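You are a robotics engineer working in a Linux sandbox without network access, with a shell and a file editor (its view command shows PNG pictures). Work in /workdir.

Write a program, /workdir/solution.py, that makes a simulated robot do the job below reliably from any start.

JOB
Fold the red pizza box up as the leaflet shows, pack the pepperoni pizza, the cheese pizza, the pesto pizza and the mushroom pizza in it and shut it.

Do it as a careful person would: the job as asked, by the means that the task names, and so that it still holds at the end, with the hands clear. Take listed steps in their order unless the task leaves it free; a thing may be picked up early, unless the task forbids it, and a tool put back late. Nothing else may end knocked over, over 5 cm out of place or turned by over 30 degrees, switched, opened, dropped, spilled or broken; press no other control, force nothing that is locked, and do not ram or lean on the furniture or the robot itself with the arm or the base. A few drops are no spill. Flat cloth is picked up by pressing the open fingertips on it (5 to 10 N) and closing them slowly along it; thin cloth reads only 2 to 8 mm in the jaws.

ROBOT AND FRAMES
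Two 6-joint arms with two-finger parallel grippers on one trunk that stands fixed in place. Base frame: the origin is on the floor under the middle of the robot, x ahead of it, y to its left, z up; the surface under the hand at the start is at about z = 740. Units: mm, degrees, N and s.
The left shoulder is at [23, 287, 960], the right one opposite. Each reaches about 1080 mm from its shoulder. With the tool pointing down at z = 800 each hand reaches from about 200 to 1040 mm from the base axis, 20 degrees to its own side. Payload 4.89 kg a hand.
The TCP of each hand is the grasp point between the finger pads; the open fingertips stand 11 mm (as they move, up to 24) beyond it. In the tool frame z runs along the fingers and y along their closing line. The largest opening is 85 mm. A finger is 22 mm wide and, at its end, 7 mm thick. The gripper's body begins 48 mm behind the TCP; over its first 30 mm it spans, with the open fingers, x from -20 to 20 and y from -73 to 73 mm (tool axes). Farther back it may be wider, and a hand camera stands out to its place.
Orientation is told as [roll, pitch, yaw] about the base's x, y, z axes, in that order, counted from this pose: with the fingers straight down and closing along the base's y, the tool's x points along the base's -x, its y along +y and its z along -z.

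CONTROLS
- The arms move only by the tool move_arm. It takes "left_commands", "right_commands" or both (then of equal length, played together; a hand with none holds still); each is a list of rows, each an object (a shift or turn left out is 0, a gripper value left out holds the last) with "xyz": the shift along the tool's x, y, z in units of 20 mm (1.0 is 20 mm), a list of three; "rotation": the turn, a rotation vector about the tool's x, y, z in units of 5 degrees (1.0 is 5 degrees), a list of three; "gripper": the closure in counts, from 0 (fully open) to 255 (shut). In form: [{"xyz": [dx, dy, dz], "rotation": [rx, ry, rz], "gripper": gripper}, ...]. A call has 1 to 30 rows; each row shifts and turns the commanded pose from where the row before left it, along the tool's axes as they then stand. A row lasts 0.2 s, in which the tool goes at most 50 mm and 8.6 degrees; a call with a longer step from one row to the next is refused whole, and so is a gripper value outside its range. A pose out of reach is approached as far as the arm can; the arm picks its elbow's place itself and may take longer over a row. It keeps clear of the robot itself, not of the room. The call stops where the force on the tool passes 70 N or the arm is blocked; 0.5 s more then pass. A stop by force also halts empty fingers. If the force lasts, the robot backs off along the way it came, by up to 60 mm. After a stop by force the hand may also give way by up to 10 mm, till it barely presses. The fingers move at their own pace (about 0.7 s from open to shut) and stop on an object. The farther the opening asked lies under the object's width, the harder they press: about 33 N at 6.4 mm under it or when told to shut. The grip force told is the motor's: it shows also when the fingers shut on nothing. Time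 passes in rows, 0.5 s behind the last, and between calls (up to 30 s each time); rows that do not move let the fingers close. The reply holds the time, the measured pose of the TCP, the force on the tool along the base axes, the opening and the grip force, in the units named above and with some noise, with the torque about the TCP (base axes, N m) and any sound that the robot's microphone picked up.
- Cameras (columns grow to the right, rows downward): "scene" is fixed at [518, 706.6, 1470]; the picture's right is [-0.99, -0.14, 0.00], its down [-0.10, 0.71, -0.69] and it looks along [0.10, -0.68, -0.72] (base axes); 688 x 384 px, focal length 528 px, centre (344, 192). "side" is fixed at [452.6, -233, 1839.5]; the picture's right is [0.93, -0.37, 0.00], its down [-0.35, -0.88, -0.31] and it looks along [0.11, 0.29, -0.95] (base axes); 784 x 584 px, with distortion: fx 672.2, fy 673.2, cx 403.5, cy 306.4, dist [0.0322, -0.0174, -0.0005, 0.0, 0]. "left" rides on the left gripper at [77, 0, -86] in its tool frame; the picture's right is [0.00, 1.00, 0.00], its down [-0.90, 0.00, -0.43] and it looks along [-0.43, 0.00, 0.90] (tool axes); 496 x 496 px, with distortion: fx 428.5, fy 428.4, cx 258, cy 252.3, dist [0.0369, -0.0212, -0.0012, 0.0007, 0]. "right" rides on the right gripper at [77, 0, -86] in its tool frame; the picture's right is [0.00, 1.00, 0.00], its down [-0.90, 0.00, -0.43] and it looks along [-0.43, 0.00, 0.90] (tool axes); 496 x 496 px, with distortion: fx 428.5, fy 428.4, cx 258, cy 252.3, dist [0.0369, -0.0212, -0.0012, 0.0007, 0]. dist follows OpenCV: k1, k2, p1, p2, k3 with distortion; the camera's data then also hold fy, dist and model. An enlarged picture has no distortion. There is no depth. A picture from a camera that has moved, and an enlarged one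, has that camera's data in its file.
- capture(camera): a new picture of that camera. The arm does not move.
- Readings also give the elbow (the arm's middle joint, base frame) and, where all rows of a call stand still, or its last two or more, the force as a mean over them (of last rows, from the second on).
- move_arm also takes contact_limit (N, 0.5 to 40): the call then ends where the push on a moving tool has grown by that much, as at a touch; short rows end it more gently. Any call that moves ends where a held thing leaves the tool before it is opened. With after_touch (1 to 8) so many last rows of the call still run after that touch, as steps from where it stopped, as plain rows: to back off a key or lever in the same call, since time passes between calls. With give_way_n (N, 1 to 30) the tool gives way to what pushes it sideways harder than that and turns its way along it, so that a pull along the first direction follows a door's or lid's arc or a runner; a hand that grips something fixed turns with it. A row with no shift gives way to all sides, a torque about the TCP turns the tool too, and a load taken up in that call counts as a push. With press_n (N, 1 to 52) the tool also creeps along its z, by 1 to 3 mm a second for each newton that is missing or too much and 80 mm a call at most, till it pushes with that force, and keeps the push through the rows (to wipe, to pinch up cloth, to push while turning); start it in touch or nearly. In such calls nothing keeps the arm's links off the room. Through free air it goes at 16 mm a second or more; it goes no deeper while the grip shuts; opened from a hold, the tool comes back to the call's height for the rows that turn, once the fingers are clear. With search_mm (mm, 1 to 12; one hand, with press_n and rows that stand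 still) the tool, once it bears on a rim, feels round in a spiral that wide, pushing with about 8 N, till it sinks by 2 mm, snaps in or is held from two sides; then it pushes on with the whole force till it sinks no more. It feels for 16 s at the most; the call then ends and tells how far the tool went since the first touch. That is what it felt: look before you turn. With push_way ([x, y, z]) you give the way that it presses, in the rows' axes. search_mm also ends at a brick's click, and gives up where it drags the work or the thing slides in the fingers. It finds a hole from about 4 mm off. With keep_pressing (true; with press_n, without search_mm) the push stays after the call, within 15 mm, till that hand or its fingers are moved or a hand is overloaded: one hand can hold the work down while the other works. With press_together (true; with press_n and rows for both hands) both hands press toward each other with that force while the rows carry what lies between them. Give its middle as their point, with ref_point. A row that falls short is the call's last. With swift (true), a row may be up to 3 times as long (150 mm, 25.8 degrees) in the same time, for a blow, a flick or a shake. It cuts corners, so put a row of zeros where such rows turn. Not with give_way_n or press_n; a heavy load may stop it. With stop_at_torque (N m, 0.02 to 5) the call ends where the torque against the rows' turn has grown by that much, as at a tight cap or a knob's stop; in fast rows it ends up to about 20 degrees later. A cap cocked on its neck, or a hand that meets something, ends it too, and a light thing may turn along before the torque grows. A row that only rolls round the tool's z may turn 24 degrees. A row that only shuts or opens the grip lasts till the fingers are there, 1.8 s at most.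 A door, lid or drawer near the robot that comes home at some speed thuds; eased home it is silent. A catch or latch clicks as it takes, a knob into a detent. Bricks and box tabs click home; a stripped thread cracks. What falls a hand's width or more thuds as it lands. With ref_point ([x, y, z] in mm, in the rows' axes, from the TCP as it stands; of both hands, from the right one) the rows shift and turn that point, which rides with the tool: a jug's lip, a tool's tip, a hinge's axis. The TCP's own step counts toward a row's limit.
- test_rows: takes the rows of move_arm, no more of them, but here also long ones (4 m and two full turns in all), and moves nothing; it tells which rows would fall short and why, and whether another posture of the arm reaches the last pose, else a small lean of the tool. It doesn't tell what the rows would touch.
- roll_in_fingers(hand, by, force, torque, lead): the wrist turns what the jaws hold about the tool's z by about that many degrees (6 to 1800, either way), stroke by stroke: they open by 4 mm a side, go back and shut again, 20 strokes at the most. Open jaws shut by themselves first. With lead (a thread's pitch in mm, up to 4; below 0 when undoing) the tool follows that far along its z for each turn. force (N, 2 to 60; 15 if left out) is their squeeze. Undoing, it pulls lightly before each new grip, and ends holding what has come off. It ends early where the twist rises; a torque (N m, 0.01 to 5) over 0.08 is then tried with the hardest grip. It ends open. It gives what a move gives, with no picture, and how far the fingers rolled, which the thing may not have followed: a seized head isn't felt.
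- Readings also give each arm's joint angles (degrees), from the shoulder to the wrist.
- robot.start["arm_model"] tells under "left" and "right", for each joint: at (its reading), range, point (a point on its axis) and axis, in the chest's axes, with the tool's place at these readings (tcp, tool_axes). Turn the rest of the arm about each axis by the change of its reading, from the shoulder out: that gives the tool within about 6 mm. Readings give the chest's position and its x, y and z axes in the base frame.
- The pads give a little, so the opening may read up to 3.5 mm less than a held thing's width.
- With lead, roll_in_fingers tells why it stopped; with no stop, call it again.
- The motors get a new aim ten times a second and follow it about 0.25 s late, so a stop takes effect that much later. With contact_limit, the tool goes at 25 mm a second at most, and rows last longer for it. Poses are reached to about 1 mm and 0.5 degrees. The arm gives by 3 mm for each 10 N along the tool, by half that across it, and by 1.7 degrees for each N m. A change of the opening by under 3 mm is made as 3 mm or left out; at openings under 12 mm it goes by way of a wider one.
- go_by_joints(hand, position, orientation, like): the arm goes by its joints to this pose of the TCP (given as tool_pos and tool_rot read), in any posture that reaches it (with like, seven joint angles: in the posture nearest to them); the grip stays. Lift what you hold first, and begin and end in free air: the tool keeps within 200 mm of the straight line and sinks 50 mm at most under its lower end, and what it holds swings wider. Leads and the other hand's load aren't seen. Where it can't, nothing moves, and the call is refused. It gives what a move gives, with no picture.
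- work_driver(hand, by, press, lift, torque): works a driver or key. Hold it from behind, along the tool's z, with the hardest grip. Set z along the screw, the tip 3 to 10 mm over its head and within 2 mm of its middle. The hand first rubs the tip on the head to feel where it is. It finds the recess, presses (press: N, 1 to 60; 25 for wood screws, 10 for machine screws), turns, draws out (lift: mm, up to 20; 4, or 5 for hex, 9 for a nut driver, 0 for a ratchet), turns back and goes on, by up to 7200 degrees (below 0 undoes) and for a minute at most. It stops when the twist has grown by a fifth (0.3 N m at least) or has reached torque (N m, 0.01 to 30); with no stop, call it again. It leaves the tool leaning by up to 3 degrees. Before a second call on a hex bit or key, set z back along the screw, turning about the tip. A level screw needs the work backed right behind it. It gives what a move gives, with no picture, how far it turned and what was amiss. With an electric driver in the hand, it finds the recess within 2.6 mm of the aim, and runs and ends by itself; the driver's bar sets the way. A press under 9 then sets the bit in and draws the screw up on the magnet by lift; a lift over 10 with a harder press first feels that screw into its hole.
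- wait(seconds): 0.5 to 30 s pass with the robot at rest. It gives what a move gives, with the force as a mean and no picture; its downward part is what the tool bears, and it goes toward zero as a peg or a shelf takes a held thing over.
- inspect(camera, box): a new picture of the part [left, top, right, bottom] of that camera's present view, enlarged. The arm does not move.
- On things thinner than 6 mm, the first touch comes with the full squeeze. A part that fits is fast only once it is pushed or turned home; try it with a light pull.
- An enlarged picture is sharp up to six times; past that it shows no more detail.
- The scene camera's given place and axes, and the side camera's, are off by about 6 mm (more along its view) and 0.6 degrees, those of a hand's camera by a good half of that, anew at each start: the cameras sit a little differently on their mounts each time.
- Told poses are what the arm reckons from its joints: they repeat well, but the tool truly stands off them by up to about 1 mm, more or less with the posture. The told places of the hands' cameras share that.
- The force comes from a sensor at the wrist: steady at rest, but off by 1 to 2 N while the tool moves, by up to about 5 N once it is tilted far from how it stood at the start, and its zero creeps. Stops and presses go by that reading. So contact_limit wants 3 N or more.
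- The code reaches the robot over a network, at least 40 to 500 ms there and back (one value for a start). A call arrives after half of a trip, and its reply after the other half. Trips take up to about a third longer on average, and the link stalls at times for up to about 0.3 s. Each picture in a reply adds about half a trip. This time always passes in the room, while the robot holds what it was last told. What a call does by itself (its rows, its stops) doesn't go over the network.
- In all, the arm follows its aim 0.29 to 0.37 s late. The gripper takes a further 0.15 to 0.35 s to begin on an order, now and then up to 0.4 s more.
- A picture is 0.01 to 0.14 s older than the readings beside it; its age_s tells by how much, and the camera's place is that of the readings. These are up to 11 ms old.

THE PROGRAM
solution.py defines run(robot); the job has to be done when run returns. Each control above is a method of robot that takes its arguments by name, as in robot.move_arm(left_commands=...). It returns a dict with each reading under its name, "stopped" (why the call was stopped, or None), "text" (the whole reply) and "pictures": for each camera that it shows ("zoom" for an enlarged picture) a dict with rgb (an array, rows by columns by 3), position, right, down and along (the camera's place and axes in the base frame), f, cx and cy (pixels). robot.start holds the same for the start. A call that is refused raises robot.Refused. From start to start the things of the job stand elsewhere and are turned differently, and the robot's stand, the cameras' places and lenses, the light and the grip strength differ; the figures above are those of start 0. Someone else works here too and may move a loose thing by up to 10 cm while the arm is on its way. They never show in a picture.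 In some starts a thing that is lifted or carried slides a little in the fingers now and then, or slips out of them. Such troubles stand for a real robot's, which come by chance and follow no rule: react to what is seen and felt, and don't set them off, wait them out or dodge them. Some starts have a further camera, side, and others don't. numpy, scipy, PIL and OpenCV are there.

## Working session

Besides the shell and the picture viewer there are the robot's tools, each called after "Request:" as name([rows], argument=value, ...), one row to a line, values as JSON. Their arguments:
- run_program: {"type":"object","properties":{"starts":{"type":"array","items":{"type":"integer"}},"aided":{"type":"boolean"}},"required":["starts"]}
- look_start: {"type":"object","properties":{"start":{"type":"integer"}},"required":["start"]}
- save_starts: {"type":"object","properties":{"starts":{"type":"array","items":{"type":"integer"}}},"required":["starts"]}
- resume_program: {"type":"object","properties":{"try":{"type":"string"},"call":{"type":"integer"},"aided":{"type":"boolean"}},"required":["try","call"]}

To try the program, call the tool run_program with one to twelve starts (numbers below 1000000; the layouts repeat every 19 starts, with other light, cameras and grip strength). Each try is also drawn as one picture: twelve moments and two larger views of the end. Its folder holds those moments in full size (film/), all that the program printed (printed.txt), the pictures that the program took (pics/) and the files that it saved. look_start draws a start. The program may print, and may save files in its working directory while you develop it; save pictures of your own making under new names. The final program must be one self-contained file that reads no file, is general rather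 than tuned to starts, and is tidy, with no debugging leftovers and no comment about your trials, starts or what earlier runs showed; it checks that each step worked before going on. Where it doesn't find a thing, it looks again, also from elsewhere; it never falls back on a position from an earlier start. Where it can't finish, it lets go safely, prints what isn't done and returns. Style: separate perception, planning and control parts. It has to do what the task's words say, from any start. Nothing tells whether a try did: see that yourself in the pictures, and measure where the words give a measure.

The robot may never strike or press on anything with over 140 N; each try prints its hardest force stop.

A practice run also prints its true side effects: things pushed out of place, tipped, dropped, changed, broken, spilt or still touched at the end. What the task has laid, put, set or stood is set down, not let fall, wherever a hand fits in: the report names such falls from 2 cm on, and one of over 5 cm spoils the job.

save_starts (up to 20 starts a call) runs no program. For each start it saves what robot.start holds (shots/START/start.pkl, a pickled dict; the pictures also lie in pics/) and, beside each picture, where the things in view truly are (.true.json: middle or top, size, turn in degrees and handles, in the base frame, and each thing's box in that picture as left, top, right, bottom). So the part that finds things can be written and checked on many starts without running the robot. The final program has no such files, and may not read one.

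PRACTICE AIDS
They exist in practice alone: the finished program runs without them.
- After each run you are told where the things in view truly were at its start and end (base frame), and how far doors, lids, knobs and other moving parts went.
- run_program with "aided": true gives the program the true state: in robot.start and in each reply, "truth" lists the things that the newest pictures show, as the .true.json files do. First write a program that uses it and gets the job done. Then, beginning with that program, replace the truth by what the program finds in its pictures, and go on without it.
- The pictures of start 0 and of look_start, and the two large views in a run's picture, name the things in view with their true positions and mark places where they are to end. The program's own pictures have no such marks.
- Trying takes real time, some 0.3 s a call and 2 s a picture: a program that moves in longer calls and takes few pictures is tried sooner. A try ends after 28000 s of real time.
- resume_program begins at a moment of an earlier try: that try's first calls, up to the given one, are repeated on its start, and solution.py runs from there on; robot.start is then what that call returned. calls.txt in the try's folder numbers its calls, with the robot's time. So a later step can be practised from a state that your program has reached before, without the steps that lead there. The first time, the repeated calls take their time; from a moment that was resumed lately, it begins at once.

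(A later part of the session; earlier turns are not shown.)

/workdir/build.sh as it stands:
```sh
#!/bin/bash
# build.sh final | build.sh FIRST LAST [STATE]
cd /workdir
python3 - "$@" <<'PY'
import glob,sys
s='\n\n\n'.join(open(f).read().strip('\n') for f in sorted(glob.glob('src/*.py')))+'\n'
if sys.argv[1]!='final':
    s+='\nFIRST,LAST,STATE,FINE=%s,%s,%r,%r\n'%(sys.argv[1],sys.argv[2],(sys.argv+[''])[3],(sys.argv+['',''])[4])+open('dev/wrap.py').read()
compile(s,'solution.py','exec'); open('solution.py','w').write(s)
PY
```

Request:
run_program(starts=[254,235,233,8], aided=true)

```text
start 254: the program ran to its end; ended at 148 s after 63 calls; force stops 0; side effects: none; picture: runs/082_start254/film.png
truly, at the start (base frame, mm): red pizza box middle [419.0, 130.0, 741.0], turned -28.0 degrees; pepperoni pizza middle [498.0, -228.0, 753.0], turned -2.0 degrees; red pizza box inside top [420.0, 131.0, 743.0], turned -28.0 degrees; cheese pizza middle [586.0, -231.0, 753.0], turned 38.0 degrees; pesto pizza middle [501.0, -140.0, 753.0], turned 78.0 degrees; mushroom pizza middle [589.0, -143.0, 753.0], turned 118.0 degrees; red pizza box right side middle [509.0, 82.0, 741.0], turned to 0.0 degrees (shut 90.0, open 0.0); red pizza box right back ear middle [559.0, 176.0, 741.0], turned to 0.0 degrees (shut 90.0, open 0.0); red pizza box back wall middle [470.0, 224.0, 741.0], turned to -0.0 degrees (shut 90.0, open 0.0); red pizza box right front ear middle [458.0, -14.0, 741.0], turned to -0.0 degrees (shut 90.0, open 0.0); red pizza box right lid wing middle [601.0, 273.0, 741.0], turned to 0.0 degrees (shut 90.0, open 0.0); red pizza box front wall middle [369.0, 35.0, 741.0], turned to -0.0 degrees (shut 90.0, open 0.0); red pizza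 box wall top middle [357.0, 14.0, 741.0], turned to -0.0 degrees (shut 90.0, open 0.0); red pizza box lid middle [518.0, 314.0, 741.0], turned to 0.0 degrees (shut 90.0, open 0.0); pizza project tray middle [543.0, -185.0, 748.0], turned -2.0 degrees; red pizza box inner wall middle [346.0, -7.0, 741.0], turned to 0.0 degrees (shut 90.0, open 0.0)
truly, at the end (base frame, mm): red pizza box middle [584.0, 141.0, 742.0], turned -1.0 degrees; pepperoni pizza middle [498.0, -228.0, 753.0], turned -2.0 degrees; red pizza box inside top [584.0, 143.0, 743.0], turned -1.0 degrees; cheese pizza middle [586.0, -231.0, 753.0], turned 38.0 degrees; pesto pizza middle [501.0, -140.0, 753.0], turned 78.0 degrees; mushroom pizza middle [589.0, -143.0, 753.0], turned 118.0 degrees; red pizza box left back ear middle [484.0, 250.0, 742.0], turned to -0.1 degrees (shut 90.0, open 0.0); red pizza box left side middle [481.0, 144.0, 742.0], turned to -0.1 degrees (shut 90.0, open 0.0); red pizza box back wall middle [586.0, 248.0, 742.0], turned to -0.2 degrees (shut 90.0, open 0.0); red pizza box left lid wing middle [496.0, 355.0, 742.0], turned to -0.0 degrees (shut 90.0, open 0.0); red pizza box lid middle [589.0, 350.0, 742.0], turned to 0.2 degrees (shut 90.0, open 0.0); red pizza box left front ear middle [479.0, 35.0, 742.0], turned to 0.0 degrees (shut 90.0, open 0.0); red pizza box right back ear middle [688.0, 245.0, 742.0], turned to 0.0 degrees (shut 90.0, open 0.0); red pizza box front wall middle [581.0, 34.0, 742.0], turned to 0.0 degrees (shut 90.0, open 0.0); red pizza box right side middle [686.0, 139.0, 742.0], turned to -0.0 degrees (shut 90.0, open 0.0); red pizza box wall top middle [581.0, 10.0, 742.0], turned to -0.0 degrees (shut 90.0, open 0.0)
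truly, parts that move: red pizza box right side turns from 90 (shut) to 0 (open) degrees: 0 at the start, 0 to 0 on the way, -0 at the end; red pizza box right back ear turns from 90 (shut) to 0 (open) degrees: 0 at the start, 0 to 0 on the way, 0 at the end; red pizza box back wall turns from 90 (shut) to 0 (open) degrees: -0 at the start, -0.2 to -0 on the way, -0.2 at the end; red pizza box right front ear turns from 90 (shut) to 0 (open) degrees: -0 at the start, -0.1 to -0 on the way, -0 at the end; red pizza box right lid wing turns from 90 (shut) to 0 (open) degrees: 0 at the start, 0 to 0 on the way, 0 at the end; red pizza box front wall turns from 90 (shut) to 0 (open) degrees: -0 at the start, -0 to -0 on the way, 0 at the end; red pizza box wall top turns from 90 (shut) to 0 (open) degrees: -0 at the start, -0 to -0 on the way, -0 at the end; red pizza box lid turns from 90 (shut) to 0 (open) degrees: 0 at the start, 0 to 0.2 on the way, 0.2 at the end
The box is folded, packed and shut.

start 235: the program ran to its end; ended at 155 s after 64 calls; force stops 0; side effects: none; picture: runs/082_start235/film.png
truly, at the start (base frame, mm): red pizza box middle [419.0, 130.0, 741.0], turned -28.0 degrees; pepperoni pizza middle [498.0, -228.0, 753.0], turned -2.0 degrees; red pizza box inside top [420.0, 131.0, 743.0], turned -28.0 degrees; cheese pizza middle [586.0, -231.0, 753.0], turned 38.0 degrees; pesto pizza middle [501.0, -140.0, 753.0], turned 78.0 degrees; mushroom pizza middle [589.0, -143.0, 753.0], turned 118.0 degrees; red pizza box right side middle [509.0, 82.0, 741.0], turned to 0.0 degrees (shut 90.0, open 0.0); red pizza box right back ear middle [559.0, 176.0, 741.0], turned to 0.0 degrees (shut 90.0, open 0.0); red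 pizza box right front ear middle [458.0, -14.0, 741.0], turned to -0.0 degrees (shut 90.0, open 0.0); pizza project tray middle [543.0, -185.0, 748.0], turned -2.0 degrees; red pizza box back wall middle [470.0, 224.0, 741.0], turned to -0.0 degrees (shut 90.0, open 0.0); red pizza box right lid wing middle [601.0, 273.0, 741.0], turned to 0.0 degrees (shut 90.0, open 0.0); red pizza box front wall middle [369.0, 35.0, 741.0], turned to -0.0 degrees (shut 90.0, open 0.0); red pizza box wall top middle [357.0, 14.0, 741.0], turned to -0.0 degrees (shut 90.0, open 0.0); red pizza box lid middle [518.0, 314.0, 741.0], turned to 0.0 degrees (shut 90.0, open 0.0); red pizza box inner wall middle [346.0, -7.0, 741.0], turned to 0.0 degrees (shut 90.0, open 0.0)
truly, at the end (base frame, mm): red pizza box middle [587.0, 139.0, 742.0], turned -2.0 degrees; pepperoni pizza middle [498.0, -228.0, 753.0], turned -2.0 degrees; red pizza box inside top [587.0, 141.0, 743.0], turned -2.0 degrees; cheese pizza middle [586.0, -231.0, 753.0], turned 38.0 degrees; pesto pizza middle [501.0, -140.0, 753.0], turned 78.0 degrees; mushroom pizza middle [589.0, -143.0, 753.0], turned 118.0 degrees; red pizza box left back ear middle [489.0, 249.0, 742.0], turned to -0.0 degrees (shut 90.0, open 0.0); red pizza box left side middle [485.0, 143.0, 742.0], turned to -0.1 degrees (shut 90.0, open 0.0); red pizza box back wall middle [591.0, 246.0, 742.0], turned to -0.0 degrees (shut 90.0, open 0.0); red pizza box left lid wing middle [503.0, 354.0, 742.0], turned to -0.1 degrees (shut 90.0, open 0.0); red pizza box lid middle [595.0, 348.0, 742.0], turned to 0.0 degrees (shut 90.0, open 0.0); red pizza box left front ear middle [480.0, 34.0, 742.0], turned to 0.0 degrees (shut 90.0, open 0.0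); red pizza box right back ear middle [693.0, 241.0, 742.0], turned to 0.0 degrees (shut 90.0, open 0.0); red pizza box front wall middle [582.0, 32.0, 742.0], turned to 0.0 degrees (shut 90.0, open 0.0); red pizza box right side middle [689.0, 135.0, 742.0], turned to -0.0 degrees (shut 90.0, open 0.0); red pizza box wall top middle [581.0, 8.0, 742.0], turned to -0.0 degrees (shut 90.0, open 0.0)
truly, parts that move: red pizza box right side turns from 90 (shut) to 0 (open) degrees: 0 at the start, 0 to 0 on the way, -0 at the end; red pizza box right back ear turns from 90 (shut) to 0 (open) degrees: 0 at the start, 0 to 0 on the way, 0 at the end; red pizza box right front ear turns from 90 (shut) to 0 (open) degrees: -0 at the start, -0.1 to -0 on the way, 0 at the end; red pizza box back wall turns from 90 (shut) to 0 (open) degrees: -0 at the start, -0.1 to -0 on the way, -0 at the end; red pizza box right lid wing turns from 90 (shut) to 0 (open) degrees: 0 at the start, 0 to 0 on the way, 0 at the end; red pizza box front wall turns from 90 (shut) to 0 (open) degrees: -0 at the start, -0 to -0 on the way, 0 at the end; red pizza box wall top turns from 90 (shut) to 0 (open) degrees: -0 at the start, -0 to -0 on the way, -0 at the end; red pizza box lid turns from 90 (shut) to 0 (open) degrees: 0 at the start, 0 to 0.1 on the way, 0 at the end
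The box is folded, packed and shut.

start 233: the program ran to its end; ended at 152 s after 63 calls; force stops 0; side effects: none; picture: runs/082_start233/film.png
truly, at the start (base frame, mm): red pizza box middle [417.0, 113.0, 741.0], turned -33.0 degrees; pepperoni pizza middle [382.0, -188.0, 753.0], turned -86.0 degrees; red pizza box inside top [418.0, 114.0, 743.0], turned -33.0 degrees; cheese pizza middle [388.0, -276.0, 753.0], turned -46.0 degrees; pesto pizza middle [470.0, -183.0, 753.0], turned -6.0 degrees; mushroom pizza middle [476.0, -271.0, 753.0], turned 34.0 degrees; red pizza box right back ear middle [560.0, 146.0, 741.0], turned to 0.0 degrees (shut 90.0, open 0.0); red pizza box right side middle [502.0, 57.0, 741.0], turned to 0.0 degrees (shut 90.0, open 0.0); red pizza box back wall middle [476.0, 202.0, 741.0], turned to -0.0 degrees (shut 90.0, open 0.0); red pizza box right lid wing middle [610.0, 239.0, 741.0], turned to 0.0 degrees (shut 90.0, open 0.0); red pizza box lid middle [531.0, 288.0, 741.0], turned to 0.0 degrees (shut 90.0, open 0.0); red pizza box left back ear middle [390.0, 258.0, 741.0], turned to 0.0 degrees (shut 90.0, open 0.0); red pizza box right front ear middle [443.0, -34.0, 741.0], turned to -0.0 degrees (shut 90.0, open 0.0); pizza project tray middle [429.0, -229.0, 748.0], turned -86.0 degrees; red pizza box left side middle [331.0, 169.0, 741.0], turned to 0.0 degrees (shut 90.0, open 0.0); red pizza box front wall middle [358.0, 23.0, 741.0], turned to -0.0 degrees (shut 90.0, open 0.0)
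truly, at the end (base frame, mm): red pizza box middle [570.0, 103.0, 742.0], turned -2.0 degrees; pepperoni pizza middle [382.0, -188.0, 753.0], turned -86.0 degrees; red pizza box inside top [570.0, 105.0, 743.0], turned -2.0 degrees; cheese pizza middle [388.0, -276.0, 753.0], turned -46.0 degrees; pesto pizza middle [470.0, -183.0, 753.0], turned -6.0 degrees; mushroom pizza middle [476.0, -271.0, 753.0], turned 34.0 degrees; red pizza box left back ear middle [471.0, 213.0, 742.0], turned to -0.0 degrees (shut 90.0, open 0.0); red pizza box left side middle [468.0, 107.0, 742.0], turned to -0.0 degrees (shut 90.0, open 0.0); red pizza box back wall middle [573.0, 210.0, 742.0], turned to -0.0 degrees (shut 90.0, open 0.0); red pizza box left lid wing middle [484.0, 318.0, 741.0], turned to 0.0 degrees (shut 90.0, open 0.0); red pizza box lid middle [576.0, 312.0, 742.0], turned to 0.0 degrees (shut 90.0, open 0.0); red pizza box left front ear middle [464.0, -2.0, 742.0], turned to 0.0 degrees (shut 90.0, open 0.0); red pizza box right back ear middle [675.0, 207.0, 742.0], turned to 0.0 degrees (shut 90.0, open 0.0); red pizza box front wall middle [566.0, -4.0, 742.0], turned to 0.0 degrees (shut 90.0, open 0.0); red pizza box right side middle [672.0, 100.0, 742.0], turned to -0.0 degrees (shut 90.0, open 0.0); red pizza box wall top middle [566.0, -28.0, 742.0], turned to -0.0 degrees (shut 90.0, open 0.0)
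truly, parts that move: red pizza box right back ear turns from 90 (shut) to 0 (open) degrees: 0 at the start, 0 to 0 on the way, 0 at the end; red pizza box right side turns from 90 (shut) to 0 (open) degrees: 0 at the start, 0 to 0 on the way, -0 at the end; red pizza box back wall turns from 90 (shut) to 0 (open) degrees: -0 at the start, -0.2 to -0 on the way, -0 at the end; red pizza box right lid wing turns from 90 (shut) to 0 (open) degrees: 0 at the start, 0 to 0 on the way, -0 at the end; red pizza box lid turns from 90 (shut) to 0 (open) degrees: 0 at the start, 0 to 0.1 on the way, 0 at the end; red pizza box left back ear turns from 90 (shut) to 0 (open) degrees: 0 at the start, -0.2 to 0.1 on the way, -0 at the end; red pizza box right front ear turns from 90 (shut) to 0 (open) degrees: -0 at the start, -0.2 to -0 on the way, 0 at the end; red pizza box left side turns from 90 (shut) to 0 (open) degrees: 0 at the start, -0.1 to 0 on the way, -0 at the end
The box is folded, packed and shut.

start 8: the program ran to its end; ended at 249 s after 98 calls; force stops 0; side effects: none; picture: runs/082_start8/film.png
truly, at the start (base frame, mm): red pizza box middle [462.0, -62.0, 741.0], turned -90.0 degrees; pepperoni pizza middle [421.0, -425.0, 753.0], turned -59.0 degrees; red pizza box inside top [464.0, -62.0, 743.0], turned -90.0 degrees; cheese pizza middle [466.0, -500.0, 753.0], turned -19.0 degrees; pesto pizza middle [496.0, -379.0, 753.0], turned 21.0 degrees; mushroom pizza middle [542.0, -454.0, 753.0], turned 61.0 degrees; red pizza box left side middle [463.0, 40.0, 741.0], turned to 0.0 degrees (shut 90.0, open 0.0); red pizza box back wall middle [569.0, -63.0, 741.0], turned to -0.0 degrees (shut 90.0, open 0.0); red pizza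 box front wall middle [355.0, -62.0, 741.0], turned to -0.0 degrees (shut 90.0, open 0.0); red pizza box left back ear middle [569.0, 39.0, 741.0], turned to 0.0 degrees (shut 90.0, open 0.0); red pizza box right side middle [462.0, -165.0, 741.0], turned to 0.0 degrees (shut 90.0, open 0.0); red pizza box left front ear middle [354.0, 40.0, 741.0], turned to -0.0 degrees (shut 90.0, open 0.0); red pizza box wall top middle [331.0, -62.0, 741.0], turned to -0.0 degrees (shut 90.0, open 0.0); red pizza box right back ear middle [568.0, -165.0, 741.0], turned to 0.0 degrees (shut 90.0, open 0.0); red pizza box inner wall middle [308.0, -62.0, 741.0], turned to -0.0 degrees (shut 90.0, open 0.0); red pizza box right front ear middle [353.0, -164.0, 741.0], turned to -0.0 degrees (shut 90.0, open 0.0)
truly, at the end (base frame, mm): red pizza box middle [591.0, 34.0, 742.0], turned -1.0 degrees; pepperoni pizza middle [421.0, -425.0, 753.0], turned -59.0 degrees; red pizza box inside top [591.0, 35.0, 743.0], turned -1.0 degrees; cheese pizza middle [466.0, -500.0, 753.0], turned -19.0 degrees; pesto pizza middle [496.0, -379.0, 753.0], turned 21.0 degrees; mushroom pizza middle [542.0, -454.0, 753.0], turned 61.0 degrees; red pizza box left back ear middle [490.0, 142.0, 742.0], turned to 0.1 degrees (shut 90.0, open 0.0); red pizza box left side middle [488.0, 35.0, 742.0], turned to 0.0 degrees (shut 90.0, open 0.0); red pizza box back wall middle [592.0, 141.0, 742.0], turned to -0.0 degrees (shut 90.0, open 0.0); red pizza box left lid wing middle [501.0, 247.0, 742.0], turned to -0.0 degrees (shut 90.0, open 0.0); red pizza box lid middle [594.0, 243.0, 742.0], turned to -0.0 degrees (shut 90.0, open 0.0); red pizza box left front ear middle [487.0, -74.0, 742.0],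 turned to 0.0 degrees (shut 90.0, open 0.0); red pizza box right back ear middle [694.0, 139.0, 742.0], turned to 0.0 degrees (shut 90.0, open 0.0); red pizza box right side middle [693.0, 32.0, 742.0], turned to -0.0 degrees (shut 90.0, open 0.0); red pizza box front wall middle [589.0, -74.0, 742.0], turned to 0.0 degrees (shut 90.0, open 0.0); red pizza box wall top middle [589.0, -98.0, 742.0], turned to -0.0 degrees (shut 90.0, open 0.0)
truly, parts that move: red pizza box left side turns from 90 (shut) to 0 (open) degrees: 0 at the start, 0 to 0 on the way, 0 at the end; red pizza box back wall turns from 90 (shut) to 0 (open) degrees: -0 at the start, -0 to -0 on the way, -0 at the end; red pizza box front wall turns from 90 (shut) to 0 (open) degrees: -0 at the start, -0 to -0 on the way, 0 at the end; red pizza box left back ear turns from 90 (shut) to 0 (open) degrees: 0 at the start, 0 to 0.2 on the way, 0.1 at the end; red pizza box right side turns from 90 (shut) to 0 (open) degrees: 0 at the start, 0 to 0 on the way, -0 at the end; red pizza box left front ear turns from 90 (shut) to 0 (open) degrees: -0 at the start, -0 to -0 on the way, 0 at the end; red pizza box wall top turns from 90 (shut) to 0 (open) degrees: -0 at the start, -0 to -0 on the way, -0 at the end; red pizza box right back ear turns from 90 (shut) to 0 (open) degrees: 0 at the start, 0 to 0 on the way, 0 at the end
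The box is folded, packed and shut.
```

```bash
cd /workdir; for d in runs/077_* runs/078_* runs/082_*; do echo "== $d"; grep -v "as was asked\|touch\|learn_seat\|reach_over" $d/log.txt | grep -v "  1[01]\.[0-9]\]\| 14[0-9]\.[0-9]\] \[" | cut -c1-190 | head -14; done; diff runs/077_start8/solution.py runs/082_start8/solution.py | head -60
```

```text
== runs/077_start128
STEP 0 laying the box ready call 0 t 0.0 [426.9  -2.1 740. ] -106.6 {}
   23 slide l [-126.   149.2   13.3] [-0.5  0.2 -0.4] 0.0 16.3 r [125.8 150.5  16.1] [ 0.8 -0.6  7.9] 0.0 17.1  box [-0.3 -1.3] -0.0
   33 slide l [-105.2  137.6    0.2] [-0.5  0.5 -0.1] 0.0 16.2 r [106.8 140.5   0.8] [ 0.4 -0.5  0.7] 0.0 16.8  box [-114.3   83.3] 63.1
   34 slide l [-115.3  143.2    4.5] [-0.3  0.6 -0.8] 0.0 16.1 r [116.5 145.5   4.3] [ 0.8 -0.7  1.6] 0.0 17.1  box [-2.8 -0.5] -0.7
   58 slide l [-125.2  148.8   12.1] [-0.   1.1 -0. ] 0.0 16.1 r [ 104.9 -154.6   12.3] [0.6 1.3 0.6] 0.0 17.5  box [-1.3 -0.4] -0.1
   65 slide l [-106.4  127.5    2.4] [0.2 3.4 5.2] 0.0 11.2 r [ 103.8 -142.7    0.8] [ 0.2 -1.2  0.8] 0.0 17.0  box [56.1  3.3] 40.1
   66 slide l [-111.7  129.4    4.5] [ 0.  -0.2  0.5] 0.0 16.9 r [ 115.2 -149.9    5.2] [-0.7  0.3  0.6] 0.0 16.9  box [-10.4   8.2] -2.9
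STEP 1 end call 93 t 240.8 [579.6  48.2 740. ] -2.9 {}
== runs/077_start228
STEP 0 laying the box ready call 0 t 0.0 [496.2 100.  740. ] -105.2 {}
   23 slide l [-124.6  150.9   12.5] [ 0.1  0.4 -0.3] 0.0 28.2 r [127.5 149.8  12.7] [-1.2  0.6  0.3] 0.0 27.9  box [-0.5 -1.5] 0.2
   31 slide l [-110.2  134.5    2.4] [1.4 1.6 4.7] 0.0 28.2 r [102.  151.4   2.7] [ 2.6 -2.1  7. ] 0.0 25.1  box [-4.9 94.9] 53.4
   32 slide l [-124.8  137.3    4.8] [-0.1 -0.7 -0.3] 0.0 28.5 r [107.1 154.3   4.1] [-0.5  0.  -0.6] 0.0 28.2  box [-2.3 -2.2] -4.3
   56 slide l [-124.5  149.3   12.4] [-0.2  0.1 -0.2] 0.0 27.7 r [ 104.8 -153.7   12.1] [0.7 0.7 0.2] 0.0 24.9  box [-1.7 -0.6] -0.1
   63 slide l [-113.8  133.2    2.5] [0.9 2.8 5.2] 0.0 28.8 r [  97.1 -137.     2.6] [-1.7 -0.5  3.6] 0.0 25.1  box [-0.7 20.6] 48.6
   64 slide l [-124.4  136.8    4.6] [ 0.2  0.  -0.2] 0.0 27.9 r [ 103.5 -142.3    3.9] [0.3 0.3 0.2] 0.0 24.8  box [ 1.4 -0.4] -3.1
STEP 1 end call 91 t 215.6 [611.4  89.6 740. ] -3.1 {}
== runs/077_start233
STEP 0 laying the box ready call 0 t 0.0 [416.8 112.6 740. ] -33.2 {}
   33 slide l [-102.   133.5    2.6] [1.2 2.6 6.1] 0.0 18.9 r [ 104.1 -139.5    2.5] [0.8 2.1 3.4] 0.0 18.3  box [148.8  72.2] 31.0
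   34 slide l [-109.7  136.4    4.2] [-0.3  0.5  0. ] 0.0 18.1 r [ 113.  -147.8    4.3] [ 0.2  0.  -0.2] 0.0 18.5  box [-10.8   4.2] -2.0
STEP 1 end call 61 t 149.4 [579.2  94.2 740. ] -2.0 {}
== runs/077_start235
STEP 0 laying the box ready call 0 t 0.0 [419.  129.6 740. ] -28.2 {}
   23 slide l [-126.2  149.9   12.3] [0.7 0.1 0.2] 0.0 32.1 r [ 103.  -154.6   13. ] [ 0.2  0.3 -0. ] 0.0 32.2  box [ 0.  -1.1] -0.1
   34 slide l [-106.7  134.9    1.8] [1.7 2.3 5.2] 0.0 32.0 r [ 116.7 -125.4    1.6] [-0.4  2.3  3.5] 0.0 29.4  box [136.9  78. ] 22.3
   35 slide l [-116.8  138.7    4.1] [ 1.3 -0.5 -0.3] 0.0 32.5 r [ 123.3 -132.1    4.3] [ 0.   0.6 -0.6] 0.0 32.4  box [-13.6  -5. ] -5.5
STEP 1 end call 62 t 152.5 [576.4 135.  740. ] -5.5 {}
== runs/077_start8
STEP 0 laying the box ready call 0 t 0.0 [462.4 -62.4 740. ] -90.3 {}
   23 slide l [-128.1  149.    12.8] [0.2 0.3 0.2] 0.0 19.4 r [124.8 150.3  12.4] [-0.2 -0.8 -0.5] 0.0 27.3  box [ 1.3 -0.8] -0.3
   32 slide l [-123.7  132.7    1. ] [ 0.4 -0.1 -0.2] 0.0 20.0 r [ 86.8 156.6   2.2] [ 1.1 -2.8  6.7] 0.0 25.4  box [-94.3  92.3] 42.9
   33 slide l [-135.2  136.3    4.6] [ 0.4 -0.5 -0.2] 0.0 19.4 r [ 95.1 161.2   3.3] [-0.7 -0.4  0.4] 0.0 26.7  box [ 4.4 -5.9] -6.2
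   57 slide l [-125.5  151.5   12.7] [ 0.4 -0.1 -0.3] 0.0 28.4 r [ 102.  -152.3   12. ] [-0.3 -0.4  0. ] 0.0 27.7  box [ 0.1 -2. ] 0.1
   67 slide l [-106.5  139.7    0.9] [-0.3 -0.3 -0.1] 0.0 28.4 r [  99.9 -136.5    2.2] [-2.7 -0.2  3.8] 0.0 27.6  box [15.2 21.1] 44.9
   68 slide l [-116.9  146.9    4.1] [ 0.3 -0.7  0.2] 0.0 28.6 r [ 104.5 -139.9    4.9] [-0.9  0.3 -0.3] 0.0 27.6  box [-3.4 -6.2] -1.7
STEP 1 end call 95 t 243.3 [586.6  33.8 740. ] -1.7 {}
== runs/078_start233
STEP 0 laying the box ready call 0 t 0.0 [416.8 112.6 740. ] -33.2 {}
   34 slide l [-107.1  138.1   -0.2] [0.8 1.8 2.9] 0.0 18.1 r [  89.6 -142.7    0. ] [0.2 2.3 2.6] 0.0 18.4  box [143.4  79.6] 33.1
   35 slide l [-117.6  143.     3.5] [ 0.  -0.8  0.2] 0.0 18.8 r [  95.2 -148.2    3.2] [ 0.6  0.1 -0.7] 0.0 18.5  box [1.8 1.2] 0.0
STEP 1 end call 62 t 151.8 [581.8 101.2 740. ] 0.0 {}
== runs/078_start235
STEP 0 laying the box ready call 0 t 0.0 [419.  129.6 740. ] -28.2 {}
   34 slide l [-105.1  137.6   -0.3] [ 0.3  0.4 -0.4] 0.0 32.0 r [ 101.5 -136.1    1.4] [1.  0.7 3.2] 0.0 31.6  box [141.4  84.3] 26.1
   35 slide l [-116.   143.4    3. ] [ 0.8 -0.3 -0.1] 0.0 32.4 r [ 106.1 -140.6    4.4] [-0.2  0.4 -0.5] 0.0 32.3  box [-5.2 -4. ] -2.0
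STEP 1 end call 62 t 151.8 [584.8 136.  740. ] -2.0 {}
== runs/078_start8
STEP 0 laying the box ready call 0 t 0.0 [462.4 -62.4 740. ] -90.3 {}
   32 slide l [-113.6  138.3    0.6] [2.2 0.4 3. ] 0.0 19.7 r [ 99.6 147.6   2.1] [ 0.2 -2.7  5.6] 0.0 25.8  box [-95.9  93.6] 47.4
   33 slide l [-127.   140.     3.5] [ 0.2 -0.5 -0.2] 0.0 19.8 r [105.8 151.    3.4] [-1.6 -0.8 -0.4] 0.0 28.2  box [ 5.  -1.8] -2.3
   67 slide l [-104.2  137.7    0.4] [-2.   1.3  3.4] 0.0 27.1 r [  98.2 -140.7    1.2] [-2.9 -0.5  4.8] 0.0 28.8  box [14.5 18.4] 41.5
   68 slide l [-115.2  143.5    3.5] [ 0.5 -0.7 -0.4] 0.0 26.7 r [ 102.  -145.4    3.3] [-1.3 -0.   0. ] 0.0 29.4  box [-2.6 -1.8] -0.9
STEP 1 end call 95 t 240.8 [587.4  38.2 740. ] -0.9 {}
== runs/082_start233
STEP 0 laying the box ready call 0 t 0.0 [416.8 112.6 740. ] -33.2 {}
   23 slide l [-125.9  150.1   12.3] [-0.1 -0.4  0.3] 0.0 18.5 r [ 104.1 -153.4   12.3] [ 0.   0.6 -0.6] 0.0 18.4  box [-0.6 -1.5] -0.2
   33 slide l [-102.8  133.7    2.5] [0.4 2.7 5.5] 0.0 18.5 r [ 103.2 -139.6    2.4] [-0.5  1.6  4. ] 0.0 18.5  box [136.1  75.1] 31.0
   34 slide l [-110.5  136.2    4.5] [-0.2 -0.5 -0.5] 0.0 18.1 r [ 111.9 -146.9    4.5] [ 0.5  0.7 -0.2] 0.0 18.5  box [-10.2   3.4] -1.9
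STEP 1 end call 61 t 148.6 [569.8 103.4 740. ] -1.9 {}
== runs/082_start235
STEP 0 laying the box ready call 0 t 0.0 [419.  129.6 740. ] -28.2 {}
   23 slide l [-125.8  149.2   12.5] [0.7 0.1 0.1] 0.0 21.8 r [ 103.3 -154.1   12.7] [ 0.1  0.2 -0.3] 0.0 31.6  box [ 0. -1.] 0.0
   34 slide l [-108.3  134.6    1.9] [1.1 1.8 3.3] 0.0 22.0 r [ 101.5 -136.6    1.2] [-0.6  2.7  5.2] 0.0 31.7  box [142.7  86.8] 25.7
   35 slide l [-118.2  140.3    4.4] [ 0.4 -0.4 -0.4] 0.0 21.6 r [ 106.2 -142.6    3.4] [-0.3  0.2 -0.3] 0.0 32.4  box [-3.4 -1.2] -2.2
STEP 1 end call 62 t 151.6 [586.6 138.8 740. ] -2.2 {}
== runs/082_start254
STEP 0 laying the box ready call 0 t 0.0 [419.  129.6 740. ] -28.2 {}
   23 slide l [-125.8  147.2   12.9] [0.8 0.  0.1] 0.0 33.9 r [ 103.9 -156.2   12.2] [-0.4  0.7 -0.5] 0.0 32.6  box [-0.6  1.5] -0.1
   33 slide l [-102.2  135.1    2.5] [1.9 1.9 4.7] 0.0 33.5 r [ 100.8 -139.8    2.6] [0.9 2.  4.3] 0.0 32.4  box [139.3  89.3] 26.7
   34 slide l [-112.8  139.6    4.5] [ 0.5  0.  -0.8] 0.0 33.8 r [ 106.6 -146.2    4.7] [-0.5  0.7 -0.7] 0.0 31.7  box [-6.2  1.2] -1.4
STEP 1 end call 61 t 144.5 [583.8 141.2 740. ] -1.4 {}
== runs/082_start8
STEP 0 laying the box ready call 0 t 0.0 [462.4 -62.4 740. ] -90.3 {}
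   32 slide l [-124.8  131.8    0.7] [ 0.7 -0.2  0.3] 0.0 19.8 r [ 85.7 155.2   2.1] [ 1.8 -2.5  6.4] 0.0 25.8  box [-93.6  93.2] 43.0
   33 slide l [-136.5  135.2    4.9] [ 0.3 -0.4 -0.9] 0.0 19.8 r [ 93.7 159.5   3.7] [-1.  -0.6 -0.5] 0.0 28.5  box [ 5.6 -5.6] -5.9
   57 slide l [-127.2  149.8   12.2] [ 0.3 -0.2 -0.1] 0.0 28.9 r [ 103.  -152.7   12.6] [-0.6 -0.2  0.1] 0.0 28.0  box [ 0.4 -1.8] -0.2
   68 slide l [-107.   140.8    0.7] [-0.4 -0.9  0.3] 0.0 28.8 r [  94.8 -135.8    2.1] [-2.1 -1.6  5.7] 0.0 26.4  box [17.7 22.6] 45.3
   69 slide l [-118.7  148.4    4.3] [ 0.2 -1.   0.3] 0.0 29.5 r [  98.9 -139.7    3.9] [-1.4  0.6 -0.5] 0.0 28.2  box [ 0.6 -6.4] -1.0
STEP 1 end call 96 t 245.8 [590.6  33.6 740. ] -1.0 {}
524a525,536
> def view_down(hand, target, distance):
>     """A view from straight above; where that is too far, it leans toward the shoulder to keep target in sight."""
>     upright = camera_pose(target, distance, tilt=25.0, opening=85.0)
>     axis = np.cross(wrist_span(hand, upright), Z)
>     for lean in range(16):
>         swing = turn(axis / np.linalg.norm(axis), lean)
>         pose = upright._replace(pos=target + swing @ (upright.pos - target), rot=swing @ upright.rot)
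>         if np.linalg.norm(wrist_span(hand, pose)) <= WRIST_REACH:
>             break
>     return within_reach(hand, pose)
> 
> 
533,534c545,546
< NOTCH = {s: Corner((s * 106.0, 138.8, 0.6), (s * 20.0, 10.0, 0.0)) for s in (1, -1)}
< NOOK = {s: Corner((s * 91.0, -142.6, 0.6), (s * 12.0, -12.0, 0.0)) for s in (1, -1)}
---
> NOTCH = {s: Corner((s * 106.0, 138.8, 0.4), (s * 20.0, 10.0, 0.0)) for s in (1, -1)}
> NOOK = {s: Corner((s * 91.0, -142.6, 0.4), (s * 12.0, -12.0, 0.0)) for s in (1, -1)}
1471c1483
<         view = self.view("right", view_from("right", level, distance, tilt=25.0))
---
>         view = self.view("right", view_down("right", level, distance))
```

```bash
cd /workdir; sed -i 's/138.8, 0.4)/138.8, -0.4)/; s/-142.6, 0.4)/-142.6, -0.4)/' src/40_planning.py; grep -n "^NOTCH\|^NOOK" src/40_planning.py; ./build.sh 0 0
```

```text
58:NOTCH = {s: Corner((s * 106.0, 138.8, -0.4), (s * 20.0, 10.0, 0.0)) for s in (1, -1)}
59:NOOK = {s: Corner((s * 91.0, -142.6, -0.4), (s * 12.0, -12.0, 0.0)) for s in (1, -1)}
```

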